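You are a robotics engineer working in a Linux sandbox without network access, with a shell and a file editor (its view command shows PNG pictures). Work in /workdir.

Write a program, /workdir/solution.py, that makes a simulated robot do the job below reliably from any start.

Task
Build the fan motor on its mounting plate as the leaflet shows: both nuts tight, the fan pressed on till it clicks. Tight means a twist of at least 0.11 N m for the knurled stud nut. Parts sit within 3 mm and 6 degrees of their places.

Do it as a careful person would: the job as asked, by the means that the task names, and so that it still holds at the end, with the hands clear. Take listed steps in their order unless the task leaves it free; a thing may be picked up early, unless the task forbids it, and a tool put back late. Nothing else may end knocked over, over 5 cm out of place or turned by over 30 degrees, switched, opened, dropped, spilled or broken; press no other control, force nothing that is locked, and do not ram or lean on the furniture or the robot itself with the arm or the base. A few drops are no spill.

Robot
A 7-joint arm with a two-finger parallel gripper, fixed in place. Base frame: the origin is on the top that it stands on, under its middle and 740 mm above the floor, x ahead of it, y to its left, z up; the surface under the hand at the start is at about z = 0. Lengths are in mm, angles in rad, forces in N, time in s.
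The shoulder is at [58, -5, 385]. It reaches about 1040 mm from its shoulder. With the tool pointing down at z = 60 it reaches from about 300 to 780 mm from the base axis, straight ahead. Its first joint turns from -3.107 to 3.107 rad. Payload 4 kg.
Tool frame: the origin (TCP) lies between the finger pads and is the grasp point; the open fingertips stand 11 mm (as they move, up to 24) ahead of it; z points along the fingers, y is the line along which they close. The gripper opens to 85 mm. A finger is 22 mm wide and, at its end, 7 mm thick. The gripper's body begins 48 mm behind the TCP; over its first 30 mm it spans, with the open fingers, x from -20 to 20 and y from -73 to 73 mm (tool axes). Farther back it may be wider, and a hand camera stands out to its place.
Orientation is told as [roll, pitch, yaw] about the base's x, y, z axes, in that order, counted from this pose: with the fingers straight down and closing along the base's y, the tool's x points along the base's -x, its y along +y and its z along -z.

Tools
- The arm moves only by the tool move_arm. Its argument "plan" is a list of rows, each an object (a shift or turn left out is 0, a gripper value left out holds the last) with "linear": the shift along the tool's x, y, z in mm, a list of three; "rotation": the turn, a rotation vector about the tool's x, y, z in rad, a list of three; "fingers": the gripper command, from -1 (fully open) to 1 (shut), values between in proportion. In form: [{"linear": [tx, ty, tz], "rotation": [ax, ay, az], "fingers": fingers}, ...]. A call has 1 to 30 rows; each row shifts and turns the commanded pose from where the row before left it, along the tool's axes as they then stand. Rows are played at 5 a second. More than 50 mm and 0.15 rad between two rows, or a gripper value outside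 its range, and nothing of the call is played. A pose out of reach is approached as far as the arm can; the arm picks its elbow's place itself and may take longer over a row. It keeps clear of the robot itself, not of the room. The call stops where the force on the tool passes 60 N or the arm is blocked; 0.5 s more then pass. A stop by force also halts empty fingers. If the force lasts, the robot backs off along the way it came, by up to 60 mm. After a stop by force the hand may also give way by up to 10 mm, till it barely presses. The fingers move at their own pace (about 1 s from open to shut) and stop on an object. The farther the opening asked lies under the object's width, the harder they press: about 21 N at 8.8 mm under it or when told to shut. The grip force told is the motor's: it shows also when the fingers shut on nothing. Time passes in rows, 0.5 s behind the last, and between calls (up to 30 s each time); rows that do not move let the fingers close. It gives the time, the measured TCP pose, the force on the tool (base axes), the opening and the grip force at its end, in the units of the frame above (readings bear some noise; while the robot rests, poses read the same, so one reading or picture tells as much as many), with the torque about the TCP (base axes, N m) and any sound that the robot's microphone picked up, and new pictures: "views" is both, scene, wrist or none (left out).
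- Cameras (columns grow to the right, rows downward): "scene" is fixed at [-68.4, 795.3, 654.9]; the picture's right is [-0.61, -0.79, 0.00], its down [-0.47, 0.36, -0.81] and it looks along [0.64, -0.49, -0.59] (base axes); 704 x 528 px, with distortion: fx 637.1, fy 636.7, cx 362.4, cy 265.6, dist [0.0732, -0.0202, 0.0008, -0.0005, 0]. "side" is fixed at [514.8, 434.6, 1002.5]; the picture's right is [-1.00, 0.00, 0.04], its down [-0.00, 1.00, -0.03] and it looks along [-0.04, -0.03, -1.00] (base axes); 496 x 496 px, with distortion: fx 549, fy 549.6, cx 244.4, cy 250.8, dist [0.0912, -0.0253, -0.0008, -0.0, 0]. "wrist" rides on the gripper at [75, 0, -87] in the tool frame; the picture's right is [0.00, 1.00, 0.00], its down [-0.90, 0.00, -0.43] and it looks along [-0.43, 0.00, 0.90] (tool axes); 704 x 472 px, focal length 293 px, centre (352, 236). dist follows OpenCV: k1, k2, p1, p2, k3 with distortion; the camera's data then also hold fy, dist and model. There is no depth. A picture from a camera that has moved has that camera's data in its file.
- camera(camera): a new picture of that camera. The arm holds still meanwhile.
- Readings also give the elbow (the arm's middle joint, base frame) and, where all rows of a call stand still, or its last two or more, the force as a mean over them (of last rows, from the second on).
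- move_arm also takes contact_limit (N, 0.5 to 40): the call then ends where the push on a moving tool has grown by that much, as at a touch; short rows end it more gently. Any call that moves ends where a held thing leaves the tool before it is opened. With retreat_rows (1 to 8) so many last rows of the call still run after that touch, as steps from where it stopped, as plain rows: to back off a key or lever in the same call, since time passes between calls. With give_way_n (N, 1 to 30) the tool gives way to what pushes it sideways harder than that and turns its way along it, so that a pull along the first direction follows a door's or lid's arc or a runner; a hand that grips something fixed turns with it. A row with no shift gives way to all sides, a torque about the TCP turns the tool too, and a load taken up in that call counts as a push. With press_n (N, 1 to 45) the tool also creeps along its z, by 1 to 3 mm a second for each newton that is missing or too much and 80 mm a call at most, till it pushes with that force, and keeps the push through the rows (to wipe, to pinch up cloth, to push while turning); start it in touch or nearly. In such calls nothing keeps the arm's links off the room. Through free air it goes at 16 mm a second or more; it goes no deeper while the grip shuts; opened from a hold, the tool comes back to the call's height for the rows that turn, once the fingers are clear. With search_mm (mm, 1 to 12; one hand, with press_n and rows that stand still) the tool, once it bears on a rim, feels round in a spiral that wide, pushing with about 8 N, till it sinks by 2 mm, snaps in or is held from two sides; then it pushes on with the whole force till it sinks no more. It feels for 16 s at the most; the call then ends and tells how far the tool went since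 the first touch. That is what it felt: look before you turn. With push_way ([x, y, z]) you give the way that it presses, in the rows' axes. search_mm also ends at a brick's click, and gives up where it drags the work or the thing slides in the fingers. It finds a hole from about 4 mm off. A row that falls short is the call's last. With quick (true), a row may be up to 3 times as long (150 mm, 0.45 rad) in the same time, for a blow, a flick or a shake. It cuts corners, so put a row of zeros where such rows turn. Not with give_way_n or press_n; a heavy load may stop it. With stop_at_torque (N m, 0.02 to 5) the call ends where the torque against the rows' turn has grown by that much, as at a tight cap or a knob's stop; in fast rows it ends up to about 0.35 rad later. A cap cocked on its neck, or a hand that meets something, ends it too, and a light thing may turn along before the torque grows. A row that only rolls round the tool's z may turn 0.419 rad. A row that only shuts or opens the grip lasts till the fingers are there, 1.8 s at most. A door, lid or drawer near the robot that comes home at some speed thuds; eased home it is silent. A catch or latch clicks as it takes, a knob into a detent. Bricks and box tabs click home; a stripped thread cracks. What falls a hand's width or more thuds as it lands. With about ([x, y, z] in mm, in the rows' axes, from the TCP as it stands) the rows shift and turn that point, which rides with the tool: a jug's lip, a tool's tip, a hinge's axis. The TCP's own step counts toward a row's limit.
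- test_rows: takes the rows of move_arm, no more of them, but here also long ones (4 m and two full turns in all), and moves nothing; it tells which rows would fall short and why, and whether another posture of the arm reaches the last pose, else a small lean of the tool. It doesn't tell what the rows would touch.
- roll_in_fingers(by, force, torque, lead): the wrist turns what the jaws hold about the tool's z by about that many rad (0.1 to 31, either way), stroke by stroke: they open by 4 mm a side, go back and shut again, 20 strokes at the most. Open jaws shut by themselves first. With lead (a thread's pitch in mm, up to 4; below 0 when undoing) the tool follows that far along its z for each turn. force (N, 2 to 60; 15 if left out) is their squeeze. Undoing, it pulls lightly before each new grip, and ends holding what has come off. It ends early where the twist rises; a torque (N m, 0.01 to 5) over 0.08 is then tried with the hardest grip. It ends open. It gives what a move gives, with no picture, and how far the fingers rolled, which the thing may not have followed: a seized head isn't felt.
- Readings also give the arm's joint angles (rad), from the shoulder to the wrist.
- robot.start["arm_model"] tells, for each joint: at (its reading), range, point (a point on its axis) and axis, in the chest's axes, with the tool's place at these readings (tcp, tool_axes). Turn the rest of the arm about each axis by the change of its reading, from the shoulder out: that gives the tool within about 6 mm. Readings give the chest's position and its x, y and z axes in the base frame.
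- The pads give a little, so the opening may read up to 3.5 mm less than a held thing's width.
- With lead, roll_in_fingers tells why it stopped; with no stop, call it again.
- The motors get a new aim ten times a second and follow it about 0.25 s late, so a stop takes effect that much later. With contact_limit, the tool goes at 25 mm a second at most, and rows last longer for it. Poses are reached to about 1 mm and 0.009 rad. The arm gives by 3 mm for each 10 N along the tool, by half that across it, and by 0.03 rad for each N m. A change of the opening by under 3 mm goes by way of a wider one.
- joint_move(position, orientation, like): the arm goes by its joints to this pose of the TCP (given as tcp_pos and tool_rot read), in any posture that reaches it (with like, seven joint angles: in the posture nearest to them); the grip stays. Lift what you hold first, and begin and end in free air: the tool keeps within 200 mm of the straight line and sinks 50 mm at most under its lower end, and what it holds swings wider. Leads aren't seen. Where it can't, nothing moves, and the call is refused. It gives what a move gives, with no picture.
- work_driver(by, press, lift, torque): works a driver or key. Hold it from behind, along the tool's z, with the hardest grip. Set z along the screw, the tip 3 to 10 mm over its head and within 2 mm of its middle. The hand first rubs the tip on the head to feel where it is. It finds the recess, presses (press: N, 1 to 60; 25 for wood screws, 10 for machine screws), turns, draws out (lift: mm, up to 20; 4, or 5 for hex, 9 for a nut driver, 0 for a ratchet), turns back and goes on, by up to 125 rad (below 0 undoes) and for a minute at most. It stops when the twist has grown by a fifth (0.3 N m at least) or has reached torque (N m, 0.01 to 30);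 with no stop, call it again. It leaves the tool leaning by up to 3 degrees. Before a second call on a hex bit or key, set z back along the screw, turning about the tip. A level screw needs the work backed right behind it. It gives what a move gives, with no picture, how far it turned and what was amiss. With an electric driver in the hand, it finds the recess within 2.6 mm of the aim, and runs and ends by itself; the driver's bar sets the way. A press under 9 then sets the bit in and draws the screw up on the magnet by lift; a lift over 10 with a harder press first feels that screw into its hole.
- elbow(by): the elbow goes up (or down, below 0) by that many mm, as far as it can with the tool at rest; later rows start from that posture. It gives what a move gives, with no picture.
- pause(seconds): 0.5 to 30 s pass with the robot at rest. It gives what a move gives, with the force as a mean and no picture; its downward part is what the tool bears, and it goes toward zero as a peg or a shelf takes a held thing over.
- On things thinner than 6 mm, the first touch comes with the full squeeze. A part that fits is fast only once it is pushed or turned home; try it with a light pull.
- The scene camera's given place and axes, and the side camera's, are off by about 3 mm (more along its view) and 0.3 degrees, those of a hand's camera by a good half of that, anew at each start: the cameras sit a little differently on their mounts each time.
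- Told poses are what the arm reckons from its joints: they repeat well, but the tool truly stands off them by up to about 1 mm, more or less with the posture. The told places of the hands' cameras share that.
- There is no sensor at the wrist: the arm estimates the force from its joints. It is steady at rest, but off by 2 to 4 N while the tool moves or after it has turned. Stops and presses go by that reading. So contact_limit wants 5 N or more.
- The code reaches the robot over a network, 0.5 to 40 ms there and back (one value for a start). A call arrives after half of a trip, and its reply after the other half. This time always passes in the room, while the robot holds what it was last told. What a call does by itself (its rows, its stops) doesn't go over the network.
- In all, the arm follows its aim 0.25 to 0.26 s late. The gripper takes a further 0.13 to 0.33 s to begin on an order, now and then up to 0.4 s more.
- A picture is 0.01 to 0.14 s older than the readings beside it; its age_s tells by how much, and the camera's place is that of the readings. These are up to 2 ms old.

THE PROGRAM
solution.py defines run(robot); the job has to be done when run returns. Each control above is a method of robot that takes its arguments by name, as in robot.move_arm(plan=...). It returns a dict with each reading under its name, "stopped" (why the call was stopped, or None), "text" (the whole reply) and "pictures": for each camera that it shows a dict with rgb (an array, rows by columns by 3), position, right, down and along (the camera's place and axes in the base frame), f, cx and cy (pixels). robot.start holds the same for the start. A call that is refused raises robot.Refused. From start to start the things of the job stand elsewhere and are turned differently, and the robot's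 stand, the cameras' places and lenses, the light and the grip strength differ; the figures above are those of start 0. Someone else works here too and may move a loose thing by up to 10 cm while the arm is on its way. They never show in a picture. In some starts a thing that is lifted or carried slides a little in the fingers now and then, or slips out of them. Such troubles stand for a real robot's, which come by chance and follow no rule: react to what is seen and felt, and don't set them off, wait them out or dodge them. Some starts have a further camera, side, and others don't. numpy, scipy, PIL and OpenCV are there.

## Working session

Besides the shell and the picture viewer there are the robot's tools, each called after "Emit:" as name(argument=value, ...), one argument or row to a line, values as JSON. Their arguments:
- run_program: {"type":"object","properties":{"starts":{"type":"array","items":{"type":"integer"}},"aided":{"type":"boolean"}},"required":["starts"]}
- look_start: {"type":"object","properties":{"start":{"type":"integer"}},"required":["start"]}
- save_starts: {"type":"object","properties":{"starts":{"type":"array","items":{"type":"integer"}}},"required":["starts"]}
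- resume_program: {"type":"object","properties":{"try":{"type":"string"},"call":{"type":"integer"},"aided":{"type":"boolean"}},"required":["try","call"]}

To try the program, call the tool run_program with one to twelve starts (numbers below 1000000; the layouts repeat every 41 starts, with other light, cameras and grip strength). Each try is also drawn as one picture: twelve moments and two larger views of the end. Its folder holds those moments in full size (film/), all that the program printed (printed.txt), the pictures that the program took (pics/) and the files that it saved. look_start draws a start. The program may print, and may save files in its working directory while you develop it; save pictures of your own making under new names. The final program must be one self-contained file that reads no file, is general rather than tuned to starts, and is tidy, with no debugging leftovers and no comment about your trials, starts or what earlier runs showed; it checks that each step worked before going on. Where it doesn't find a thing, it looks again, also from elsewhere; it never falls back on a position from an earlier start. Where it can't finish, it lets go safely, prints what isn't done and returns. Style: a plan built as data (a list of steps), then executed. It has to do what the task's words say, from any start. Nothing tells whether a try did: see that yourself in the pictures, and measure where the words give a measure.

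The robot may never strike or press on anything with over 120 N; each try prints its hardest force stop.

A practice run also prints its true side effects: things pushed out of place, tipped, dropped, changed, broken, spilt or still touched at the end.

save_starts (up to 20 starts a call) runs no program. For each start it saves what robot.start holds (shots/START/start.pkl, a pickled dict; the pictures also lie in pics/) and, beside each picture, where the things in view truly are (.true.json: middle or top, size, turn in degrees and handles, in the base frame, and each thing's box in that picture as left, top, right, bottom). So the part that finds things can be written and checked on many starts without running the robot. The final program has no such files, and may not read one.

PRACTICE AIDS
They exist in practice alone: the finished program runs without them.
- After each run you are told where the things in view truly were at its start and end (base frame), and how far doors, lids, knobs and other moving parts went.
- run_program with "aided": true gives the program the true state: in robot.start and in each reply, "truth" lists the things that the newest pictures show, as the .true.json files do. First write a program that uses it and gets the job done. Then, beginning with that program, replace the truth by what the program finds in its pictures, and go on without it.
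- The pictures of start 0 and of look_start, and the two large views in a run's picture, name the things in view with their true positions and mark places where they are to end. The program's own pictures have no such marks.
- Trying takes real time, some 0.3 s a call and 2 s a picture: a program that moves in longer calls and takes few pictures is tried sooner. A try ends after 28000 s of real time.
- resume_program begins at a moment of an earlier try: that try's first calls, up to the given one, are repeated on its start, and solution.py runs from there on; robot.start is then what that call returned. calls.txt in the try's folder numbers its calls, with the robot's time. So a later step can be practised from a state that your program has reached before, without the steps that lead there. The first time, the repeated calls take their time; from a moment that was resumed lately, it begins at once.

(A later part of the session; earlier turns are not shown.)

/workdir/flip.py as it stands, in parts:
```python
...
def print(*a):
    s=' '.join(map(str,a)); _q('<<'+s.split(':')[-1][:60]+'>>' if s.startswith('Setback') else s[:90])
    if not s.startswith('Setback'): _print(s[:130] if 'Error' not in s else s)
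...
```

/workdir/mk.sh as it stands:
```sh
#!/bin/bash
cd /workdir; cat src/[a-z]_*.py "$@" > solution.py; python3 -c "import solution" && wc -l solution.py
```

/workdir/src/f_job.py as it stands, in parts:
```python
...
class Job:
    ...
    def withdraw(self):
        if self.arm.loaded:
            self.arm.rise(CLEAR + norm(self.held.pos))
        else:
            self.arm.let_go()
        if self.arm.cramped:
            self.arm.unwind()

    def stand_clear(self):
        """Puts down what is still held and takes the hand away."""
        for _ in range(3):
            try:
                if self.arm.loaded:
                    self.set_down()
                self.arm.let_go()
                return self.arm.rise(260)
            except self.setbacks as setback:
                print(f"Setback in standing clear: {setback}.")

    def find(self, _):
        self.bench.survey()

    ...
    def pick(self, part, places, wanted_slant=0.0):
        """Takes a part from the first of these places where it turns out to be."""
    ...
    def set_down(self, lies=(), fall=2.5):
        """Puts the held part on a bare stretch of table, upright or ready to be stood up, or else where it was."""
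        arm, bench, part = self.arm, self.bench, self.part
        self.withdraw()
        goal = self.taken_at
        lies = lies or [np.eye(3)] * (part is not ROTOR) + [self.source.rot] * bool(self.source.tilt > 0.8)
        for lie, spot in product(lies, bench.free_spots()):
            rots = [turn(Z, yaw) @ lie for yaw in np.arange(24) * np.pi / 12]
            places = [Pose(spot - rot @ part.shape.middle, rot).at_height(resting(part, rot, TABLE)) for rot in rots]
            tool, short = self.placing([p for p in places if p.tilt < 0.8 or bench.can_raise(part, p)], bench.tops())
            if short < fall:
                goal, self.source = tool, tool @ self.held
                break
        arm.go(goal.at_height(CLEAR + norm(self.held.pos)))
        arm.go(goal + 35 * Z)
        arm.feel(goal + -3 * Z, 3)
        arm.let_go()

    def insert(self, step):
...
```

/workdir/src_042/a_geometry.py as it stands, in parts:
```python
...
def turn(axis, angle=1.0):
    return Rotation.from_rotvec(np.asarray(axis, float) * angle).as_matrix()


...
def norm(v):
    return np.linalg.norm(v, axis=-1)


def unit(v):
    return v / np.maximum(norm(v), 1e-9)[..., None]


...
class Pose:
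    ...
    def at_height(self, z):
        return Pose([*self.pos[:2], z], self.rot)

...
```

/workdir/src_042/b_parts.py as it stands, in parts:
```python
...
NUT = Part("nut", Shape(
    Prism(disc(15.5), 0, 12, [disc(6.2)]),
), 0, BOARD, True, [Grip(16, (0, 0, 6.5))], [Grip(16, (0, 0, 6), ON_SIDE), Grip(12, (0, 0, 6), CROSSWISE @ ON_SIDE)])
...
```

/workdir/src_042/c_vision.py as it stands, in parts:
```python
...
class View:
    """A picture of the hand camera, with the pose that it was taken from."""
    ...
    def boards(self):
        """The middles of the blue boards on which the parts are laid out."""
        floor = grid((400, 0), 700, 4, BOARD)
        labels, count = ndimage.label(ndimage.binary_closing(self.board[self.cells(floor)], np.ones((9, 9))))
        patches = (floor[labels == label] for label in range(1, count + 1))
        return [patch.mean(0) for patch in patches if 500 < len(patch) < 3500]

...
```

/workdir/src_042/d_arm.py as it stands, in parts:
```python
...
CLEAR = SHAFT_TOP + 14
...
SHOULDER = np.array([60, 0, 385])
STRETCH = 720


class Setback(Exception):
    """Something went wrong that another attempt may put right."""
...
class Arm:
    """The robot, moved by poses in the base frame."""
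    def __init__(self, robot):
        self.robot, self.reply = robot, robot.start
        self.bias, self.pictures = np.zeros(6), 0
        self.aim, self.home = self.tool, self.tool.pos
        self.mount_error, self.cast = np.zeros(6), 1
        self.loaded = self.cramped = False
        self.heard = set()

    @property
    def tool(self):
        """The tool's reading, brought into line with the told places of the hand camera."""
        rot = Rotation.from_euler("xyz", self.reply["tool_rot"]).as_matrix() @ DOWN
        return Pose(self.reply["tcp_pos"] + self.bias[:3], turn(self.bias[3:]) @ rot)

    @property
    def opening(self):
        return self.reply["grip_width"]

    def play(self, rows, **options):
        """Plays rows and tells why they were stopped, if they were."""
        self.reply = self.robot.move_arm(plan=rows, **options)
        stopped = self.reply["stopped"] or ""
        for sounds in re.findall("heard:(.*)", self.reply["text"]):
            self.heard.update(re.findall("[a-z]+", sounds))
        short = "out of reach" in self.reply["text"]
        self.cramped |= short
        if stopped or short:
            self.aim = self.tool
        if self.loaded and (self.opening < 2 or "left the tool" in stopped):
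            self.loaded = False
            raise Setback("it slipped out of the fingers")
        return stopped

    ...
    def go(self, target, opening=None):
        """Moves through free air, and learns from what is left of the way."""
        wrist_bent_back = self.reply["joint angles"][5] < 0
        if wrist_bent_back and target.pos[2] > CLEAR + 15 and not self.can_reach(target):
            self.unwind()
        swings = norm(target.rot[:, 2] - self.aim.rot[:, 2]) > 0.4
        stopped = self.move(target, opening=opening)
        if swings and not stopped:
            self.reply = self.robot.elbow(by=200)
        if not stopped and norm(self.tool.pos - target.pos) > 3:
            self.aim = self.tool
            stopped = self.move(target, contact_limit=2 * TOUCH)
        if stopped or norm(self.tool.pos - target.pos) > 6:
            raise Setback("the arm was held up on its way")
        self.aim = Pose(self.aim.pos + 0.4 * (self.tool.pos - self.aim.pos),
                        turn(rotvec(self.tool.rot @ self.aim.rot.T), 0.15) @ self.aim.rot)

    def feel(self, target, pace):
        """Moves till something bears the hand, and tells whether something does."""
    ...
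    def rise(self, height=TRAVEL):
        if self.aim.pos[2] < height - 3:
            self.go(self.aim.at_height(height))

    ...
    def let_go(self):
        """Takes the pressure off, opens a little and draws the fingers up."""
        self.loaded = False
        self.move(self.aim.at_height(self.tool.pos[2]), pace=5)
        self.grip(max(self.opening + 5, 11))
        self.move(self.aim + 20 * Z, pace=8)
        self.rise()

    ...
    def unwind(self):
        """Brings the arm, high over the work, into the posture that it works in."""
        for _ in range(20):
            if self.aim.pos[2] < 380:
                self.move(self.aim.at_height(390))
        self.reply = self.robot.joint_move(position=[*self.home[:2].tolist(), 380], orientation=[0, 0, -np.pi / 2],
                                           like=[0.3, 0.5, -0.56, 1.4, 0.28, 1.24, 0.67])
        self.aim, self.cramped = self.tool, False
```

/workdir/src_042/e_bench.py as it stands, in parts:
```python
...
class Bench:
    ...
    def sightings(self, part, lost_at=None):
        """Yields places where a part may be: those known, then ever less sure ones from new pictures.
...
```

```bash
cd /workdir && python3 - <<'E'
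def sub(f,a,b):
    s=open(f).read(); assert s.count(a)==1,(f,a,s.count(a)); open(f,'w').write(s.replace(a,b))
A='src/d_arm.py'; J='src/f_job.py'
sub(A,'''        wrist_bent_back = self.reply["joint angles"][5] < 0
        if wrist_bent_back and''','''        if self.wrist_bent_back and''')
sub(A,'''    def play(self, rows''','''    @property
    def wrist_bent_back(self):
        return self.reply["joint angles"][5] < 0

    def play(self, rows''')
sub(A,'STRETCH = 720\n','STRETCH = 720\nPOSTURE = [0.3, 0.5, -0.56, 1.4, 0.28, 1.24, 0.67]\n')
sub(A,'into the posture that it works in."""','into the posture that it works in, by way of a straight wrist."""')
sub(A,'''        self.reply = self.robot.joint_move(position=[*self.home[:2].tolist(), 380], orientation=[0, 0, -np.pi / 2],
                                           like=[0.3, 0.5, -0.56, 1.4, 0.28, 1.24, 0.67])
        self.aim, self.cramped = self.tool, False
''','''        for outward in (0.7, 0) if self.wrist_bent_back else (0,):
            rot = turn(unit(np.cross(self.home, Z)), outward) @ turn(Z, -np.pi / 2)
            self.reply = self.robot.joint_move(position=[*self.home[:2].tolist(), 380], like=POSTURE,
                                               orientation=Rotation.from_matrix(rot).as_euler("xyz").tolist())
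            self.aim, self.cramped = self.tool, False
''')
sub(J,'''        """Puts down what is still held and takes the hand away."""
        for _ in range(3):
            try:
                if self.arm.loaded:
                    self.set_down()
''','''        """Puts down what is still held, if need be where it was taken, and takes the hand away."""
        for attempt in range(3):
            try:
                if self.arm.loaded and attempt:
                    self.release_at(self.taken_at)
                elif self.arm.loaded:
                    self.set_down()
''')
sub(J,'''        arm, bench, part = self.arm, self.bench, self.part
        self.withdraw()
        goal = self.taken_at
''','''        bench, part = self.bench, self.part
        self.withdraw()
''')
sub(J,'''                goal, self.source = tool, tool @ self.held
                break
        arm.go(goal.at_height(CLEAR + norm(self.held.pos)))
        arm.go(goal + 35 * Z)
        arm.feel(goal + -3 * Z, 3)
        arm.let_go()
''','''                self.source = tool @ self.held
                return self.release_at(tool)
        self.release_at(self.taken_at)

    def release_at(self, tool):
        arm, height = self.arm, CLEAR + norm(self.held.pos)
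        arm.rise(height)
        arm.go(tool.at_height(height))
        arm.go(tool + 35 * Z)
        arm.feel(tool + -3 * Z, 3)
        arm.let_go()
''')
E
cat > exp_unw.py <<'E'

def run(robot):
    arm=Arm(robot); arm.home=np.mean(View(robot.start["pictures"]["scene"]).boards(),axis=0); arm.unwind()
    J=lambda:np.round(arm.reply['joint angles'],1).tolist()
    odd=lambda:[l for l in arm.reply['text'].split('\n') if 'leant' in l or 'stopped' in l]
    for pos,yaw,like in (([409,304,390],-2.38,[0.1,.6,-1.2,1.4,-2.6,-1.5,2.7]),([469,304,390],2.36,[.3,.5,-.4,1.4,-2.8,-1.3,1.3]),([440,400,390],0,[1.2,.5,.7,1.4,2.7,-1.4,-.5]),([300,380,390],-1,[1.3,.5,.7,1.5,2.6,-1.2,-1.5])):
        try:
            rot=turn(unit(np.cross(pos,Z)),.75)@turn(Z,yaw)
            arm.reply=robot.joint_move(position=pos,orientation=Rotation.from_matrix(rot).as_euler('xyz').tolist(),like=like)
            arm.reply=robot.joint_move(position=pos,orientation=[0,0,yaw],like=like)
        except robot.Refused as e: print('setup refused')
        arm.aim=arm.tool; a=J()
        try: arm.unwind(); print(a,'->',J(),odd())
        except robot.Refused as e: print(a,'REFUSED',J())
    job=Job(robot); job.arm.reply=arm.reply; job.arm.aim=arm.aim; job.find(0)
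    job.pick(NUT,job.bench.sightings(NUT))
    def no(*a): raise Setback('test')
    job.set_down=no; job.stand_clear(); print('loaded',job.arm.loaded,job.arm.reply['tcp_pos'])
E
./mk.sh exp_unw.py; cat src/*.py | awk 'length>120'
```

```text
1369 solution.py
```

Emit:
run_program(
  starts=[81,77,76],
  aided=true,
)

```text
start 81: the program ran to its end; ended at 146 s after 54 calls; force stops 0; side effects: none; picture: runs/044_start81/film.png
truly, at the start (base frame, mm): bearing bracket middle [749.0, 368.0, 19.0], turned 160.0 degrees; bearing bracket middle [651.0, 404.0, 19.0], turned 160.0 degrees; stud spacer middle [310.0, 306.0, 15.0], turned -168.0 degrees; stud spacer middle [269.0, 298.0, 15.0], turned -168.0 degrees; stud spacer middle [300.0, 352.0, 15.0], turned -168.0 degrees; stud spacer middle [259.0, 344.0, 15.0], turned -168.0 degrees; laminated motor frame middle [716.0, 284.0, 17.0], turned 160.0 degrees; field coil middle [622.0, 318.0, 24.0], turned 166.0 degrees; rotor middle [152.0, 384.0, 63.0], turned -168.0 degrees; knurled stud nut middle [278.0, 409.0, 14.0], turned -168.0 degrees; knurled stud nut middle [227.0, 398.0, 14.0], turned -168.0 degrees; fan middle [178.0, 300.0, 21.0], turned -168.0 degrees; motor leaflet middle [436.0, 78.0, 133.0], turned -179.0 degrees; motor mounting plate middle [440.0, 320.0, 52.0], turned 180.0 degrees; core board middle [681.0, 333.0, 8.0], turned 160.0 degrees
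truly, at the end (base frame, mm): bearing bracket middle [749.0, 368.0, 19.0], turned 160.0 degrees; bearing bracket middle [651.0, 404.0, 19.0], turned 160.0 degrees; stud spacer middle [310.0, 306.0, 15.0], turned -168.0 degrees; stud spacer middle [269.0, 298.0, 15.0], turned -168.0 degrees; stud spacer middle [300.0, 352.0, 15.0], turned -168.0 degrees; stud spacer middle [259.0, 344.0, 15.0], turned -168.0 degrees; laminated motor frame middle [716.0, 284.0, 17.0], turned 160.0 degrees; field coil middle [622.0, 318.0, 24.0], turned 166.0 degrees; rotor middle [152.0, 384.0, 63.0], turned -168.0 degrees; knurled stud nut middle [278.0, 408.0, 14.0], turned -168.0 degrees; knurled stud nut middle [227.0, 398.0, 14.0], turned -168.0 degrees; fan middle [178.0, 300.0, 21.0], turned -168.0 degrees; rotor board middle [220.0, 343.0, 12.0], turned -168.0 degrees; motor mounting plate middle [440.0, 320.0, 52.0], turned 180.0 degrees; motor leaflet middle [436.0, 78.0, 133.0], turned -179.0 degrees
[0.1, 0.6, -1.2, 1.4, -2.6, -1.5, 2.7] -> [0.4, 0.6, -0.6, 1.3, 0.3, 1.4, 0.6] []
[0.3, 0.6, -0.6, 1.2, -2.8, -1.4, 1.5] -> [0.5, 0.6, -0.6, 1.3, 0.3, 1.4, 0.6] []
setup refused
[0.5, 0.6, -0.6, 1.3, 0.3, 1.4, 0.6] -> [0.5, 0.6, -0.6, 1.3, 0.3, 1.4, 0.6] []
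setup refused
[0.5, 0.6, -0.6, 1.3, 0.3, 1.4, 0.6] -> [0.5, 0.6, -0.6, 1.3, 0.3, 1.4, 0.6] []
Setback in standing clear: test.
loaded False [276.5, 407.4, 260.7]

start 77: the program ran to its end; ended at 141 s after 54 calls; force stops 0; side effects: none; picture: runs/044_start77/film.png
truly, at the start (base frame, mm): bearing bracket middle [707.0, 384.0, 19.0], turned -177.0 degrees; bearing bracket middle [603.0, 379.0, 19.0], turned -177.0 degrees; stud spacer middle [290.0, 276.0, 15.0], turned 172.0 degrees; stud spacer middle [249.0, 282.0, 15.0], turned 172.0 degrees; stud spacer middle [297.0, 323.0, 15.0], turned 172.0 degrees; stud spacer middle [255.0, 329.0, 15.0], turned 172.0 degrees; laminated motor frame middle [709.0, 294.0, 17.0], turned -177.0 degrees; field coil middle [609.0, 288.0, 24.0], turned -171.0 degrees; rotor middle [169.0, 403.0, 63.0], turned 172.0 degrees; knurled stud nut middle [295.0, 384.0, 14.0], turned 172.0 degrees; knurled stud nut middle [244.0, 391.0, 14.0], turned 172.0 degrees; fan middle [164.0, 315.0, 21.0], turned 172.0 degrees; motor mounting plate middle [440.0, 320.0, 52.0], turned -180.0 degrees; motor leaflet middle [457.0, 52.0, 133.0], turned 175.0 degrees; rotor board middle [219.0, 342.0, 12.0], turned 172.0 degrees; core board middle [658.0, 326.0, 8.0], turned -177.0 degrees
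truly, at the end (base frame, mm): bearing bracket middle [707.0, 384.0, 19.0], turned -177.0 degrees; bearing bracket middle [603.0, 379.0, 19.0], turned -177.0 degrees; stud spacer middle [290.0, 276.0, 15.0], turned 172.0 degrees; stud spacer middle [249.0, 282.0, 15.0], turned 172.0 degrees; stud spacer middle [297.0, 323.0, 15.0], turned 172.0 degrees; stud spacer middle [255.0, 329.0, 15.0], turned 172.0 degrees; laminated motor frame middle [709.0, 294.0, 17.0], turned -177.0 degrees; field coil middle [609.0, 288.0, 24.0], turned -171.0 degrees; rotor middle [169.0, 403.0, 63.0], turned 172.0 degrees; knurled stud nut middle [296.0, 385.0, 14.0], turned 171.0 degrees; knurled stud nut middle [244.0, 391.0, 14.0], turned 172.0 degrees; fan middle [164.0, 315.0, 21.0], turned 172.0 degrees; rotor board middle [219.0, 342.0, 12.0], turned 172.0 degrees; motor mounting plate middle [440.0, 320.0, 52.0], turned -180.0 degrees; motor leaflet middle [457.0, 52.0, 133.0], turned 175.0 degrees; core board middle [658.0, 326.0, 8.0], turned -177.0 degrees
[0.1, 0.6, -1.2, 1.4, -2.6, -1.5, 2.7] -> [0.4, 0.5, -0.6, 1.3, 0.3, 1.4, 0.6] []
[0.3, 0.6, -0.6, 1.2, -2.8, -1.4, 1.5] -> [0.4, 0.5, -0.6, 1.3, 0.3, 1.4, 0.6] []
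setup refused
[0.4, 0.5, -0.6, 1.3, 0.3, 1.4, 0.6] -> [0.4, 0.5, -0.6, 1.3, 0.3, 1.4, 0.6] []
setup refused
[0.4, 0.5, -0.6, 1.3, 0.3, 1.4, 0.6] -> [0.4, 0.5, -0.6, 1.3, 0.3, 1.4, 0.6] []
Setback in standing clear: test.
loaded False [295.4, 383.5, 260.6]

start 76: the program ran to its end; ended at 139 s after 53 calls; force stops 0; side effects: none; picture: runs/044_start76/film.png
truly, at the start (base frame, mm): bearing bracket middle [729.0, 371.0, 19.0], turned -174.0 degrees; bearing bracket middle [626.0, 360.0, 19.0], turned -174.0 degrees; stud spacer middle [358.0, 303.0, 15.0], turned -173.0 degrees; stud spacer middle [317.0, 298.0, 15.0], turned -173.0 degrees; stud spacer middle [352.0, 349.0, 15.0], turned -173.0 degrees; stud spacer middle [311.0, 344.0, 15.0], turned -173.0 degrees; laminated motor frame middle [737.0, 282.0, 17.0], turned -174.0 degrees; field coil middle [638.0, 270.0, 24.0], turned -168.0 degrees; rotor middle [208.0, 394.0, 63.0], turned -173.0 degrees; knurled stud nut middle [335.0, 408.0, 14.0], turned -173.0 degrees; knurled stud nut middle [283.0, 401.0, 14.0], turned -173.0 degrees; fan middle [226.0, 307.0, 21.0], turned -173.0 degrees; rotor board middle [272.0, 347.0, 12.0], turned -173.0 degrees
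truly, at the end (base frame, mm): bearing bracket middle [729.0, 371.0, 19.0], turned -174.0 degrees; bearing bracket middle [626.0, 360.0, 19.0], turned -174.0 degrees; stud spacer middle [358.0, 303.0, 15.0], turned -173.0 degrees; stud spacer middle [317.0, 298.0, 15.0], turned -173.0 degrees; stud spacer middle [352.0, 349.0, 15.0], turned -173.0 degrees; stud spacer middle [311.0, 344.0, 15.0], turned -173.0 degrees; laminated motor frame middle [737.0, 282.0, 17.0], turned -174.0 degrees; field coil middle [638.0, 270.0, 24.0], turned -168.0 degrees; rotor middle [208.0, 394.0, 63.0], turned -173.0 degrees; knurled stud nut middle [335.0, 408.0, 14.0], turned -173.0 degrees; knurled stud nut middle [283.0, 401.0, 14.0], turned -173.0 degrees; fan middle [226.0, 307.0, 21.0], turned -173.0 degrees; rotor board middle [272.0, 347.0, 12.0], turned -173.0 degrees; motor mounting plate middle [490.0, 320.0, 52.0], turned 180.0 degrees; motor leaflet middle [462.0, 76.0, 133.0], turned 178.0 degrees; core board middle [684.0, 310.0, 8.0], turned -174.0 degrees
[0.1, 0.6, -1.2, 1.4, -2.6, -1.5, 2.7] -> [0.5, 0.6, -0.4, 1.2, 0.2, 1.4, 0.7] []
[0.3, 0.6, -0.6, 1.2, -2.8, -1.4, 1.5] -> [0.5, 0.6, -0.4, 1.2, 0.2, 1.4, 0.7] []
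setup refused
[0.5, 0.6, -0.4, 1.2, 0.2, 1.4, 0.7] -> [0.5, 0.6, -0.4, 1.2, 0.2, 1.4, 0.7] []
setup refused
[0.5, 0.6, -0.4, 1.2, 0.2, 1.4, 0.7] -> [0.5, 0.6, -0.4, 1.2, 0.2, 1.4, 0.7] []
Setback in standing clear: test.
loaded False [336.3, 407.4, 260.5]
```

```bash
cd /workdir && ./mk.sh && cp solution.py clean_045.py && rm -rf src_045 && cp -r src src_045; python3 - <<'E'
import ast,re
s=open('solution.py').read(); t=ast.parse(s)
names=[n.name for n in ast.walk(t) if isinstance(n,(ast.FunctionDef,ast.ClassDef))]+[x.id for n in t.body if isinstance(n,ast.Assign) for g in n.targets for x in ast.walk(g) if isinstance(x,ast.Name)]+[a.asname or a.name for n in t.body if isinstance(n,(ast.Import,ast.ImportFrom)) for a in n.names]
print('unused:',[n for n in set(names) if len(re.findall(r'\b'+n+r'\b',s))<2])
print(re.findall(r'.*(?:open\(|truth|pickle|TODO|debug).*',s))
E
```

```text
1351 solution.py
unused: ['__add__', '__call__', '__matmul__']
[]
```

Emit:
run_program(
  starts=[124,125,126,127,128,129,130,131,132,133,134,135],
)

```text
start 124: the program ran to its end; ended at 2231 s after 1042 calls; force stops 0; side effects: none; picture: runs/045_start124/film.png
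truly, at the start (base frame, mm): bearing bracket middle [712.0, 375.0, 19.0], turned 173.0 degrees; bearing bracket middle [609.0, 387.0, 19.0], turned 173.0 degrees; stud spacer middle [311.0, 255.0, 15.0], turned 168.0 degrees; stud spacer middle [270.0, 264.0, 15.0], turned 168.0 degrees; stud spacer middle [321.0, 301.0, 15.0], turned 168.0 degrees; stud spacer middle [279.0, 310.0, 15.0], turned 168.0 degrees; laminated motor frame middle [699.0, 286.0, 17.0], turned 173.0 degrees; field coil middle [600.0, 297.0, 24.0], turned 179.0 degrees; rotor middle [198.0, 390.0, 63.0], turned 168.0 degrees; knurled stud nut middle [323.0, 362.0, 14.0], turned 168.0 degrees; knurled stud nut middle [272.0, 372.0, 14.0], turned 168.0 degrees; fan middle [188.0, 302.0, 21.0], turned 168.0 degrees; motor leaflet middle [469.0, 90.0, 133.0], turned 176.0 degrees
truly, at the end (base frame, mm): bearing bracket middle [440.0, 304.0, 84.0], turned 179.0 degrees; bearing bracket middle [440.0, 304.0, 30.0], turned 179.0 degrees; stud spacer middle [411.0, 305.0, 41.0], turned 167.0 degrees; stud spacer middle [411.0, 305.0, 73.0], turned 167.0 degrees; stud spacer middle [468.0, 304.0, 41.0], turned 168.0 degrees; stud spacer middle [469.0, 304.0, 73.0], turned 168.0 degrees; laminated motor frame middle [440.0, 320.0, 57.0], turned 179.0 degrees; field coil middle [441.0, 346.0, 57.0], turned 179.0 degrees; rotor middle [440.0, 304.0, 73.0], turned 169.0 degrees; knurled stud nut middle [469.0, 304.0, 94.0], turned 124.0 degrees; knurled stud nut middle [411.0, 304.0, 94.0], turned 121.0 degrees; fan middle [438.0, 304.0, 127.0], turned 180.0 degrees; motor mounting plate middle [440.0, 320.0, 52.0], turned 179.0 degrees; motor leaflet middle [469.0, 90.0, 133.0], turned 176.0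 degrees; rotor board middle [244.0, 325.0, 12.0], turned 168.0 degrees; core board middle [654.0, 326.0, 8.0], turned 173.0 degrees
The fingers slip on the first nut at a twist that reads 0.066 N m, so 0.11 N m is not confirmed.
The fingers slip on the second nut at a twist that reads 0.071 N m, so 0.11 N m is not confirmed.
The motor is built: both nuts are drawn up and the fan has clicked on.

start 125: the program ran to its end; ended at 1521 s after 826 calls; force stops 0; side effects: none; picture: runs/045_start125/film.png
truly, at the start (base frame, mm): bearing bracket middle [745.0, 319.0, 19.0], turned 178.0 degrees; bearing bracket middle [641.0, 322.0, 19.0], turned 178.0 degrees; stud spacer middle [387.0, 214.0, 15.0], turned -178.0 degrees; stud spacer middle [345.0, 213.0, 15.0], turned -178.0 degrees; stud spacer middle [385.0, 261.0, 15.0], turned -178.0 degrees; stud spacer middle [343.0, 260.0, 15.0], turned -178.0 degrees; laminated motor frame middle [740.0, 229.0, 17.0], turned 178.0 degrees; field coil middle [640.0, 231.0, 24.0], turned -176.0 degrees; rotor middle [245.0, 318.0, 63.0], turned -178.0 degrees; knurled stud nut middle [373.0, 321.0, 14.0], turned -178.0 degrees; knurled stud nut middle [321.0, 319.0, 14.0], turned -178.0 degrees; fan middle [256.0, 231.0, 21.0], turned -178.0 degrees; rotor board middle [305.0, 266.0, 12.0], turned -178.0 degrees; motor mounting plate middle [490.0, 270.0, 52.0], turned 180.0 degrees; motor leaflet middle [467.0, 3.0, 133.0], turned -176.0 degrees; core board middle [691.0, 264.0, 8.0], turned 178.0 degrees
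truly, at the end (base frame, mm): bearing bracket middle [489.0, 254.0, 84.0], turned 178.0 degrees; bearing bracket middle [489.0, 254.0, 30.0], turned 179.0 degrees; stud spacer middle [460.0, 255.0, 41.0], turned 179.0 degrees; stud spacer middle [460.0, 255.0, 73.0], turned -180.0 degrees; stud spacer middle [518.0, 254.0, 41.0], turned 180.0 degrees; stud spacer middle [518.0, 254.0, 73.0], turned -179.0 degrees; laminated motor frame middle [489.0, 270.0, 57.0], turned 178.0 degrees; field coil middle [490.0, 296.0, 57.0], turned 179.0 degrees; rotor middle [489.0, 255.0, 73.0], turned -179.0 degrees; knurled stud nut middle [518.0, 254.0, 94.0], turned 123.0 degrees; knurled stud nut middle [460.0, 255.0, 94.0], turned 110.0 degrees; fan middle [487.0, 255.0, 127.0], turned 179.0 degrees; motor mounting plate middle [489.0, 270.0, 52.0], turned 179.0 degrees; motor leaflet middle [467.0, 3.0, 133.0], turned -176.0 degrees; rotor board middle [305.0, 267.0, 12.0], turned -178.0 degrees; core board middle [691.0, 264.0, 8.0], turned 178.0 degrees
The fingers slip on the first nut at a twist that reads 0.178 N m.
The fingers slip on the second nut at a twist that reads 0.116 N m.
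The motor is built: both nuts are drawn up and the fan has clicked on.

start 126: the program ran to its end; ended at 1539 s after 845 calls; force stops 0; side effects: none; picture: runs/045_start126/film.png
truly, at the start (base frame, mm): bearing bracket middle [729.0, 355.0, 19.0], turned -169.0 degrees; bearing bracket middle [627.0, 335.0, 19.0], turned -169.0 degrees; stud spacer middle [355.0, 197.0, 15.0], turned 176.0 degrees; stud spacer middle [313.0, 199.0, 15.0], turned 176.0 degrees; stud spacer middle [358.0, 243.0, 15.0], turned 176.0 degrees; stud spacer middle [317.0, 246.0, 15.0], turned 176.0 degrees; laminated motor frame middle [744.0, 266.0, 17.0], turned -169.0 degrees; field coil middle [646.0, 246.0, 24.0], turned -163.0 degrees; rotor middle [225.0, 314.0, 63.0], turned 176.0 degrees; knurled stud nut middle [352.0, 304.0, 14.0], turned 176.0 degrees; knurled stud nut middle [301.0, 307.0, 14.0], turned 176.0 degrees; fan middle [227.0, 226.0, 21.0], turned 176.0 degrees; motor leaflet middle [464.0, 38.0, 133.0], turned -179.0 degrees; motor mounting plate middle [490.0, 270.0, 52.0], turned 180.0 degrees; rotor board middle [279.0, 257.0, 12.0], turned 176.0 degrees; core board middle [689.0, 290.0, 8.0], turned -169.0 degrees
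truly, at the end (base frame, mm): bearing bracket middle [490.0, 254.0, 84.0], turned 179.0 degrees; bearing bracket middle [490.0, 254.0, 30.0], turned 179.0 degrees; stud spacer middle [461.0, 254.0, 41.0], turned 175.0 degrees; stud spacer middle [461.0, 255.0, 73.0], turned 175.0 degrees; stud spacer middle [518.0, 253.0, 41.0], turned 175.0 degrees; stud spacer middle [519.0, 254.0, 73.0], turned 175.0 degrees; laminated motor frame middle [490.0, 270.0, 57.0], turned 179.0 degrees; field coil middle [490.0, 296.0, 57.0], turned 179.0 degrees; rotor middle [490.0, 254.0, 73.0], turned 175.0 degrees; knurled stud nut middle [519.0, 254.0, 94.0], turned 127.0 degrees; knurled stud nut middle [461.0, 254.0, 94.0], turned 116.0 degrees; fan middle [489.0, 256.0, 127.0], turned 108.0 degrees; motor mounting plate middle [490.0, 270.0, 52.0], turned 179.0 degrees; motor leaflet middle [464.0, 38.0, 133.0], turned -179.0 degrees; core board middle [689.0, 290.0, 8.0], turned -169.0 degrees; rotor board middle [279.0, 257.0, 12.0], turned 176.0 degrees
The fingers slip on the first nut at a twist that reads 0.112 N m.
The fingers slip on the second nut at a twist that reads 0.086 N m, so 0.11 N m is not confirmed.
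The motor is built: both nuts are drawn up and the fan has clicked on.

start 127: the program ran to its end; ended at 1388 s after 804 calls; force stops 0; side effects: none; picture: runs/045_start127/film.png
truly, at the start (base frame, mm): bearing bracket middle [708.0, 412.0, 19.0], turned -170.0 degrees; bearing bracket middle [606.0, 394.0, 19.0], turned -170.0 degrees; stud spacer middle [325.0, 285.0, 15.0], turned -169.0 degrees; stud spacer middle [284.0, 277.0, 15.0], turned -169.0 degrees; stud spacer middle [316.0, 331.0, 15.0], turned -169.0 degrees; stud spacer middle [275.0, 323.0, 15.0], turned -169.0 degrees; laminated motor frame middle [722.0, 324.0, 17.0], turned -170.0 degrees; field coil middle [624.0, 305.0, 24.0], turned -164.0 degrees; rotor middle [169.0, 365.0, 63.0], turned -169.0 degrees; knurled stud nut middle [294.0, 388.0, 14.0], turned -169.0 degrees; knurled stud nut middle [243.0, 378.0, 14.0], turned -169.0 degrees; fan middle [194.0, 280.0, 21.0], turned -169.0 degrees; rotor board middle [236.0, 323.0, 12.0], turned -169.0 degrees; motor mounting plate middle [440.0, 320.0, 52.0], turned 180.0 degrees
truly, at the end (base frame, mm): bearing bracket middle [440.0, 304.0, 84.0], turned 179.0 degrees; bearing bracket middle [440.0, 304.0, 30.0], turned 179.0 degrees; stud spacer middle [469.0, 304.0, 41.0], turned -170.0 degrees; stud spacer middle [469.0, 304.0, 73.0], turned -170.0 degrees; stud spacer middle [411.0, 304.0, 41.0], turned -161.0 degrees; stud spacer middle [411.0, 305.0, 73.0], turned -170.0 degrees; laminated motor frame middle [440.0, 320.0, 57.0], turned 179.0 degrees; field coil middle [441.0, 346.0, 57.0], turned 179.0 degrees; rotor middle [440.0, 304.0, 73.0], turned -169.0 degrees; knurled stud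 nut middle [469.0, 304.0, 94.0], turned 133.0 degrees; knurled stud nut middle [411.0, 304.0, 94.0], turned 131.0 degrees; fan middle [438.0, 304.0, 127.0], turned 179.0 degrees; motor mounting plate middle [440.0, 320.0, 52.0], turned 179.0 degrees; motor leaflet middle [450.0, 58.0, 133.0], turned -174.0 degrees; rotor board middle [236.0, 323.0, 12.0], turned -169.0 degrees; core board middle [667.0, 348.0, 8.0], turned -170.0 degrees
The fingers slip on the first nut at a twist that reads 0.203 N m.
The fingers slip on the second nut at a twist that reads 0.190 N m.
The motor is built: both nuts are drawn up and the fan has clicked on.

start 128: the program ran to its end; ended at 1423 s after 814 calls; force stops 0; side effects: none; picture: runs/045_start128/film.png
truly, at the start (base frame, mm): bearing bracket middle [677.0, 354.0, 19.0], turned -176.0 degrees; bearing bracket middle [573.0, 347.0, 19.0], turned -176.0 degrees; stud spacer middle [306.0, 258.0, 15.0], turned 172.0 degrees; stud spacer middle [264.0, 264.0, 15.0], turned 172.0 degrees; stud spacer middle [312.0, 305.0, 15.0], turned 172.0 degrees; stud spacer middle [270.0, 310.0, 15.0], turned 172.0 degrees; laminated motor frame middle [682.0, 265.0, 17.0], turned -176.0 degrees; field coil middle [582.0, 256.0, 24.0], turned -170.0 degrees; rotor middle [183.0, 384.0, 63.0], turned 172.0 degrees; knurled stud nut middle [310.0, 365.0, 14.0], turned 172.0 degrees; knurled stud nut middle [259.0, 372.0, 14.0], turned 172.0 degrees; fan middle [179.0, 296.0, 21.0], turned 172.0 degrees; motor mounting plate middle [440.0, 320.0, 52.0], turned 180.0 degrees; rotor board middle [234.0, 323.0, 12.0], turned 172.0 degrees; core board middle [629.0, 295.0, 8.0], turned -176.0 degrees;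 motor leaflet middle [438.0, 65.0, 133.0], turned -179.0 degrees
truly, at the end (base frame, mm): bearing bracket middle [440.0, 304.0, 84.0], turned 179.0 degrees; bearing bracket middle [441.0, 304.0, 30.0], turned 180.0 degrees; stud spacer middle [412.0, 304.0, 41.0], turned 172.0 degrees; stud spacer middle [411.0, 304.0, 73.0], turned 171.0 degrees; stud spacer middle [469.0, 304.0, 41.0], turned 171.0 degrees; stud spacer middle [470.0, 304.0, 73.0], turned 171.0 degrees; laminated motor frame middle [441.0, 320.0, 57.0], turned 180.0 degrees; field coil middle [441.0, 346.0, 57.0], turned 180.0 degrees; rotor middle [440.0, 304.0, 73.0], turned 172.0 degrees; knurled stud nut middle [469.0, 304.0, 94.0], turned 132.0 degrees; knurled stud nut middle [411.0, 304.0, 94.0], turned 126.0 degrees; fan middle [438.0, 304.0, 127.0], turned 180.0 degrees; motor mounting plate middle [440.0, 320.0, 52.0], turned 180.0 degrees; motor leaflet middle [438.0, 65.0, 133.0], turned -179.0 degrees; core board middle [629.0, 295.0, 8.0], turned -176.0 degrees; rotor board middle [234.0, 323.0, 12.0], turned 172.0 degrees
The fingers slip on the first nut at a twist that reads 0.127 N m.
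The fingers slip on the second nut at a twist that reads 0.124 N m.
The motor is built: both nuts are drawn up and the fan has clicked on.

start 129: the program ran to its end; ended at 1412 s after 801 calls; force stops 0; side effects: none; picture: runs/045_start129/film.png
truly, at the start (base frame, mm): bearing bracket middle [705.0, 356.0, 19.0], turned -179.0 degrees; bearing bracket middle [601.0, 355.0, 19.0], turned -179.0 degrees; stud spacer middle [338.0, 269.0, 15.0], turned -172.0 degrees; stud spacer middle [297.0, 263.0, 15.0], turned -172.0 degrees; stud spacer middle [332.0, 315.0, 15.0], turned -172.0 degrees; stud spacer middle [290.0, 309.0, 15.0], turned -172.0 degrees; laminated motor frame middle [704.0, 266.0, 17.0], turned -179.0 degrees; field coil middle [604.0, 264.0, 24.0], turned -173.0 degrees; rotor middle [186.0, 356.0, 63.0], turned -172.0 degrees; knurled stud nut middle [313.0, 373.0, 14.0], turned -172.0 degrees; knurled stud nut middle [261.0, 366.0, 14.0], turned -172.0 degrees; fan middle [206.0, 271.0, 21.0], turned -172.0 degrees; motor leaflet middle [452.0, 64.0, 133.0], turned 171.0 degrees; motor mounting plate middle [440.0, 320.0, 52.0], turned -180.0 degrees; core board middle [654.0, 300.0, 8.0], turned -179.0 degrees; rotor board middle [251.0, 312.0, 12.0], turned -172.0 degrees
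truly, at the end (base frame, mm): bearing bracket middle [440.0, 305.0, 84.0], turned 179.0 degrees; bearing bracket middle [440.0, 305.0, 30.0], turned 180.0 degrees; stud spacer middle [469.0, 304.0, 41.0], turned -172.0 degrees; stud spacer middle [469.0, 304.0, 73.0], turned -172.0 degrees; stud spacer middle [411.0, 304.0, 41.0], turned -172.0 degrees; stud spacer middle [411.0, 305.0, 73.0], turned -173.0 degrees; laminated motor frame middle [440.0, 321.0, 57.0], turned 179.0 degrees; field coil middle [440.0, 346.0, 57.0], turned 179.0 degrees; rotor middle [440.0, 305.0, 73.0], turned -171.0 degrees; knurled stud nut middle [469.0, 304.0, 94.0], turned 145.0 degrees; knurled stud nut middle [411.0, 305.0, 94.0], turned 143.0 degrees; fan middle [438.0, 305.0, 127.0], turned 179.0 degrees; motor mounting plate middle [440.0, 320.0, 52.0], turned 180.0 degrees; motor leaflet middle [452.0, 64.0, 133.0], turned 171.0 degrees; rotor board middle [251.0, 311.0, 12.0], turned -172.0 degrees; core board middle [654.0, 300.0, 8.0], turned -179.0 degrees
The fingers slip on the first nut at a twist that reads 0.125 N m.
The fingers slip on the second nut at a twist that reads 0.135 N m.
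The motor is built: both nuts are drawn up and the fan has clicked on.

start 130: the program ran to its end; ended at 1540 s after 849 calls; force stops 0; side effects: none; picture: runs/045_start130/film.png
truly, at the start (base frame, mm): bearing bracket middle [719.0, 363.0, 19.0], turned 166.0 degrees; bearing bracket middle [618.0, 388.0, 19.0], turned 166.0 degrees; stud spacer middle [316.0, 262.0, 15.0], turned 176.0 degrees; stud spacer middle [274.0, 265.0, 15.0], turned 176.0 degrees; stud spacer middle [320.0, 309.0, 15.0], turned 176.0 degrees; stud spacer middle [278.0, 312.0, 15.0], turned 176.0 degrees; laminated motor frame middle [696.0, 276.0, 17.0], turned 166.0 degrees; field coil middle [599.0, 299.0, 24.0], turned 172.0 degrees; rotor middle [187.0, 381.0, 63.0], turned 176.0 degrees; knurled stud nut middle [315.0, 369.0, 14.0], turned 176.0 degrees; knurled stud nut middle [263.0, 373.0, 14.0], turned 176.0 degrees; fan middle [188.0, 293.0, 21.0], turned 176.0 degrees; motor mounting plate middle [440.0, 320.0, 52.0], turned -180.0 degrees; rotor board middle [241.0, 323.0, 12.0], turned 176.0 degrees; motor leaflet middle [444.0, 64.0, 133.0], turned 179.0 degrees; core board middle [655.0, 321.0, 8.0], turned 166.0 degrees
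truly, at the end (base frame, mm): bearing bracket middle [440.0, 304.0, 84.0], turned 179.0 degrees; bearing bracket middle [440.0, 304.0, 30.0], turned 180.0 degrees; stud spacer middle [469.0, 303.0, 41.0], turned 175.0 degrees; stud spacer middle [469.0, 304.0, 73.0], turned 174.0 degrees; stud spacer middle [411.0, 305.0, 73.0], turned 173.0 degrees; stud spacer middle [411.0, 304.0, 41.0], turned 175.0 degrees; laminated motor frame middle [440.0, 320.0, 57.0], turned 179.0 degrees; field coil middle [440.0, 346.0, 57.0], turned 179.0 degrees; rotor middle [440.0, 304.0, 73.0], turned 174.0 degrees; knurled stud nut middle [411.0, 304.0, 94.0], turned 116.0 degrees; knurled stud nut middle [469.0, 304.0, 94.0], turned 111.0 degrees; fan middle [438.0, 304.0, 127.0], turned 179.0 degrees; motor mounting plate middle [440.0, 320.0, 52.0], turned 179.0 degrees; motor leaflet middle [444.0, 64.0, 133.0], turned 179.0 degrees; rotor board middle [241.0, 323.0, 12.0], turned 176.0 degrees; core board middle [655.0, 321.0, 8.0], turned 166.0 degrees
The fingers slip on the first nut at a twist that reads 0.117 N m.
The fingers slip on the second nut at a twist that reads 0.145 N m.
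The motor is built: both nuts are drawn up and the fan has clicked on.

start 131: the program ran to its end; ended at 2254 s after 1063 calls; force stops 0; side effects: none; picture: runs/045_start131/film.png
truly, at the start (base frame, mm): bearing bracket middle [689.0, 408.0, 19.0], turned -167.0 degrees; bearing bracket middle [588.0, 386.0, 19.0], turned -167.0 degrees; stud spacer middle [321.0, 318.0, 15.0], turned -161.0 degrees; stud spacer middle [281.0, 305.0, 15.0], turned -161.0 degrees; stud spacer middle [306.0, 363.0, 15.0], turned -161.0 degrees; stud spacer middle [266.0, 349.0, 15.0], turned -161.0 degrees; laminated motor frame middle [707.0, 320.0, 17.0], turned -167.0 degrees; field coil middle [610.0, 297.0, 24.0], turned -161.0 degrees; rotor middle [155.0, 377.0, 63.0], turned -161.0 degrees; knurled stud nut middle [277.0, 417.0, 14.0], turned -161.0 degrees; knurled stud nut middle [228.0, 400.0, 14.0], turned -161.0 degrees; fan middle [191.0, 297.0, 21.0], turned -161.0 degrees; rotor board middle [228.0, 345.0, 12.0], turned -161.0 degrees; motor mounting plate middle [440.0, 320.0, 52.0], turned 180.0 degrees; motor leaflet middle [433.0, 83.0, 133.0], turned 177.0 degrees; core board middle [651.0, 342.0, 8.0], turned -167.0 degrees
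truly, at the end (base frame, mm): bearing bracket middle [440.0, 304.0, 84.0], turned 179.0 degrees; bearing bracket middle [440.0, 304.0, 30.0], turned 179.0 degrees; stud spacer middle [469.0, 304.0, 41.0], turned -173.0 degrees; stud spacer middle [469.0, 304.0, 73.0], turned -162.0 degrees; stud spacer middle [411.0, 305.0, 41.0], turned -162.0 degrees; stud spacer middle [411.0, 305.0, 73.0], turned -163.0 degrees; laminated motor frame middle [440.0, 320.0, 57.0], turned 179.0 degrees; field coil middle [440.0, 346.0, 57.0], turned 179.0 degrees; rotor middle [440.0, 304.0, 73.0], turned -167.0 degrees; knurled stud nut middle [469.0, 304.0, 94.0], turned 149.0 degrees; knurled stud nut middle [411.0, 304.0, 94.0], turned 154.0 degrees; fan middle [438.0, 304.0, 127.0], turned 179.0 degrees; motor mounting plate middle [440.0, 320.0, 52.0], turned 179.0 degrees; motor leaflet middle [433.0, 83.0, 133.0], turned 177.0 degrees; core board middle [651.0, 342.0, 8.0], turned -167.0 degrees; rotor board middle [228.0, 345.0, 12.0], turned -161.0 degrees
Setback with the first nut: it slipped out of the fingers.
The fingers slip on the first nut at a twist that reads 0.074 N m, so 0.11 N m is not confirmed.
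The fingers slip on the second nut at a twist that reads 0.068 N m, so 0.11 N m is not confirmed.
The motor is built: both nuts are drawn up and the fan has clicked on.

start 132: the program ran to its end; ended at 1454 s after 823 calls; force stops 0; side effects: none; picture: runs/045_start132/film.png
truly, at the start (base frame, mm): bearing bracket middle [676.0, 374.0, 19.0], turned -170.0 degrees; bearing bracket middle [573.0, 357.0, 19.0], turned -170.0 degrees; stud spacer middle [314.0, 237.0, 15.0], turned 177.0 degrees; stud spacer middle [272.0, 239.0, 15.0], turned 177.0 degrees; stud spacer middle [316.0, 284.0, 15.0], turned 177.0 degrees; stud spacer middle [274.0, 286.0, 15.0], turned 177.0 degrees; laminated motor frame middle [689.0, 285.0, 17.0], turned -170.0 degrees; field coil middle [591.0, 267.0, 24.0], turned -164.0 degrees; rotor middle [181.0, 353.0, 63.0], turned 177.0 degrees; knurled stud nut middle [309.0, 344.0, 14.0], turned 177.0 degrees; knurled stud nut middle [257.0, 347.0, 14.0], turned 177.0 degrees; fan middle [185.0, 264.0, 21.0], turned 177.0 degrees; motor mounting plate middle [440.0, 320.0, 52.0], turned 180.0 degrees; motor leaflet middle [431.0, 54.0, 133.0], turned 170.0 degrees; core board middle [634.0, 310.0, 8.0], turned -170.0 degrees; rotor board middle [237.0, 296.0, 12.0], turned 177.0 degrees
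truly, at the end (base frame, mm): bearing bracket middle [440.0, 304.0, 84.0], turned 179.0 degrees; bearing bracket middle [440.0, 304.0, 30.0], turned 179.0 degrees; stud spacer middle [411.0, 304.0, 41.0], turned 176.0 degrees; stud spacer middle [412.0, 304.0, 73.0], turned 176.0 degrees; stud spacer middle [469.0, 304.0, 41.0], turned 176.0 degrees; stud spacer middle [469.0, 304.0, 73.0], turned 176.0 degrees; laminated motor frame middle [441.0, 320.0, 57.0], turned 179.0 degrees; field coil middle [441.0, 346.0, 57.0], turned 179.0 degrees; rotor middle [441.0, 304.0, 73.0], turned 175.0 degrees; knurled stud nut middle [469.0, 304.0, 94.0], turned 120.0 degrees; knurled stud nut middle [411.0, 304.0, 94.0], turned 113.0 degrees; fan middle [440.0, 306.0, 127.0], turned 107.0 degrees; motor mounting plate middle [440.0, 320.0, 52.0], turned 179.0 degrees; motor leaflet middle [431.0, 54.0, 133.0], turned 170.0 degrees; core board middle [634.0, 310.0, 8.0], turned -170.0 degrees; rotor board middle [237.0, 296.0, 12.0], turned 177.0 degrees
The fingers slip on the first nut at a twist that reads 0.137 N m.
The fingers slip on the second nut at a twist that reads 0.116 N m.
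Setback with the fan: it slipped out of the fingers.
The motor is built: both nuts are drawn up and the fan has clicked on.

start 133: the program ran to its end; ended at 1409 s after 802 calls; force stops 0; side effects: none; picture: runs/045_start133/film.png
truly, at the start (base frame, mm): bearing bracket middle [724.0, 354.0, 19.0], turned -175.0 degrees; bearing bracket middle [621.0, 346.0, 19.0], turned -175.0 degrees; stud spacer middle [305.0, 256.0, 15.0], turned -178.0 degrees; stud spacer middle [263.0, 254.0, 15.0], turned -178.0 degrees; stud spacer middle [303.0, 303.0, 15.0], turned -178.0 degrees; stud spacer middle [261.0, 301.0, 15.0], turned -178.0 degrees; laminated motor frame middle [729.0, 264.0, 17.0], turned -175.0 degrees; field coil middle [630.0, 255.0, 24.0], turned -169.0 degrees; rotor middle [163.0, 360.0, 63.0], turned -178.0 degrees; knurled stud nut middle [291.0, 362.0, 14.0], turned -178.0 degrees; knurled stud nut middle [239.0, 361.0, 14.0], turned -178.0 degrees; fan middle [174.0, 272.0, 21.0], turned -178.0 degrees; rotor board middle [223.0, 308.0, 12.0], turned -178.0 degrees; motor mounting plate middle [440.0, 320.0, 52.0], turned 180.0 degrees
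truly, at the end (base frame, mm): bearing bracket middle [440.0, 304.0, 84.0], turned 179.0 degrees; bearing bracket middle [440.0, 304.0, 30.0], turned 180.0 degrees; stud spacer middle [411.0, 305.0, 41.0], turned -180.0 degrees; stud spacer middle [411.0, 304.0, 73.0], turned -178.0 degrees; stud spacer middle [469.0, 304.0, 41.0], turned -180.0 degrees; stud spacer middle [469.0, 304.0, 73.0], turned -179.0 degrees; laminated motor frame middle [440.0, 320.0, 57.0], turned 179.0 degrees; field coil middle [440.0, 346.0, 57.0], turned 180.0 degrees; rotor middle [440.0, 304.0, 73.0], turned -178.0 degrees; knurled stud nut middle [469.0, 304.0, 94.0], turned 136.0 degrees; knurled stud nut middle [411.0, 304.0, 94.0], turned 133.0 degrees; fan middle [438.0, 304.0, 127.0], turned 179.0 degrees; motor mounting plate middle [440.0, 320.0, 52.0], turned 180.0 degrees; motor leaflet middle [457.0, 62.0, 133.0], turned -177.0 degrees; rotor board middle [223.0, 308.0, 12.0], turned -178.0 degrees; core board middle [677.0, 294.0, 8.0], turned -175.0 degrees
The fingers slip on the first nut at a twist that reads 0.145 N m.
The fingers slip on the second nut at a twist that reads 0.112 N m.
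The motor is built: both nuts are drawn up and the fan has clicked on.

start 134: the program ran to its end; ended at 2291 s after 1079 calls; force stops 0; side effects: none; picture: runs/045_start134/film.png
truly, at the start (base frame, mm): bearing bracket middle [774.0, 368.0, 19.0], turned 162.0 degrees; bearing bracket middle [675.0, 400.0, 19.0], turned 162.0 degrees; stud spacer middle [374.0, 309.0, 15.0], turned -160.0 degrees; stud spacer middle [334.0, 295.0, 15.0], turned -160.0 degrees; stud spacer middle [358.0, 353.0, 15.0], turned -160.0 degrees; stud spacer middle [319.0, 339.0, 15.0], turned -160.0 degrees; laminated motor frame middle [745.0, 283.0, 17.0], turned 162.0 degrees; field coil middle [650.0, 312.0, 24.0], turned 168.0 degrees; rotor middle [207.0, 365.0, 63.0], turned -160.0 degrees; knurled stud nut middle [329.0, 406.0, 14.0], turned -160.0 degrees; knurled stud nut middle [280.0, 389.0, 14.0], turned -160.0 degrees; fan middle [244.0, 285.0, 21.0], turned -160.0 degrees; motor leaflet middle [470.0, 105.0, 133.0], turned 179.0 degrees; motor mounting plate middle [490.0, 320.0, 52.0], turned 180.0 degrees; core board middle [708.0, 331.0, 8.0], turned 162.0 degrees; rotor board middle [280.0, 334.0, 12.0], turned -160.0 degrees
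truly, at the end (base frame, mm): bearing bracket middle [489.0, 304.0, 84.0], turned 178.0 degrees; bearing bracket middle [489.0, 305.0, 30.0], turned 179.0 degrees; stud spacer middle [518.0, 304.0, 41.0], turned -162.0 degrees; stud spacer middle [517.0, 304.0, 73.0], turned -163.0 degrees; stud spacer middle [460.0, 305.0, 41.0], turned -162.0 degrees; stud spacer middle [460.0, 305.0, 73.0], turned -164.0 degrees; laminated motor frame middle [489.0, 320.0, 57.0], turned 178.0 degrees; field coil middle [490.0, 346.0, 57.0], turned 179.0 degrees; rotor middle [489.0, 304.0, 73.0], turned -163.0 degrees; knurled stud nut middle [518.0, 304.0, 94.0], turned 153.0 degrees; knurled stud nut middle [460.0, 305.0, 94.0], turned 151.0 degrees; fan middle [487.0, 304.0, 127.0], turned 178.0 degrees; motor mounting plate middle [489.0, 320.0, 52.0], turned 179.0 degrees; motor leaflet middle [470.0, 105.0, 133.0], turned 179.0 degrees; rotor board middle [280.0, 334.0, 12.0], turned -161.0 degrees; core board middle [708.0, 331.0, 8.0], turned 162.0 degrees
The fingers slip on the first nut at a twist that reads 0.081 N m, so 0.11 N m is not confirmed.
The fingers slip on the second nut at a twist that reads 0.077 N m, so 0.11 N m is not confirmed.
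The motor is built: both nuts are drawn up and the fan has clicked on.

start 135: the program ran to its end; ended at 1407 s after 807 calls; force stops 0; side effects: none; picture: runs/045_start135/film.png
truly, at the start (base frame, mm): bearing bracket middle [724.0, 385.0, 19.0], turned -178.0 degrees; bearing bracket middle [620.0, 380.0, 19.0], turned -178.0 degrees; stud spacer middle [314.0, 281.0, 15.0], turned -170.0 degrees; stud spacer middle [272.0, 273.0, 15.0], turned -170.0 degrees; stud spacer middle [305.0, 327.0, 15.0], turned -170.0 degrees; stud spacer middle [264.0, 319.0, 15.0], turned -170.0 degrees; laminated motor frame middle [726.0, 295.0, 17.0], turned -178.0 degrees; field coil middle [626.0, 289.0, 24.0], turned -172.0 degrees; rotor middle [159.0, 364.0, 63.0], turned -170.0 degrees; knurled stud nut middle [285.0, 384.0, 14.0], turned -170.0 degrees; knurled stud nut middle [234.0, 375.0, 14.0], turned -170.0 degrees; fan middle [182.0, 278.0, 21.0], turned -170.0 degrees; rotor board middle [225.0, 321.0, 12.0], turned -170.0 degrees; motor mounting plate middle [440.0, 320.0, 52.0], turned 180.0 degrees; motor leaflet middle [435.0, 51.0, 133.0], turned 172.0 degrees; core board middle [674.0, 326.0, 8.0], turned -178.0 degrees
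truly, at the end (base frame, mm): bearing bracket middle [440.0, 304.0, 84.0], turned 179.0 degrees; bearing bracket middle [440.0, 304.0, 30.0], turned 179.0 degrees; stud spacer middle [469.0, 303.0, 41.0], turned -171.0 degrees; stud spacer middle [468.0, 304.0, 73.0], turned -171.0 degrees; stud spacer middle [411.0, 305.0, 41.0], turned -171.0 degrees; stud spacer middle [411.0, 305.0, 73.0], turned -171.0 degrees; laminated motor frame middle [440.0, 320.0, 57.0], turned 179.0 degrees; field coil middle [440.0, 346.0, 57.0], turned 179.0 degrees; rotor middle [440.0, 304.0, 73.0], turned -170.0 degrees; knurled stud nut middle [469.0, 304.0, 94.0], turned 129.0 degrees; knurled stud nut middle [411.0, 304.0, 94.0], turned 127.0 degrees; fan middle [438.0, 304.0, 127.0], turned 179.0 degrees; motor mounting plate middle [440.0, 320.0, 52.0], turned 179.0 degrees; motor leaflet middle [435.0, 51.0, 133.0], turned 172.0 degrees; rotor board middle [225.0, 321.0, 12.0], turned -170.0 degrees; core board middle [674.0, 326.0, 8.0], turned -178.0 degrees
The fingers slip on the first nut at a twist that reads 0.195 N m.
The fingers slip on the second nut at a twist that reads 0.148 N m.
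The motor is built: both nuts are drawn up and the fan has clicked on.
```

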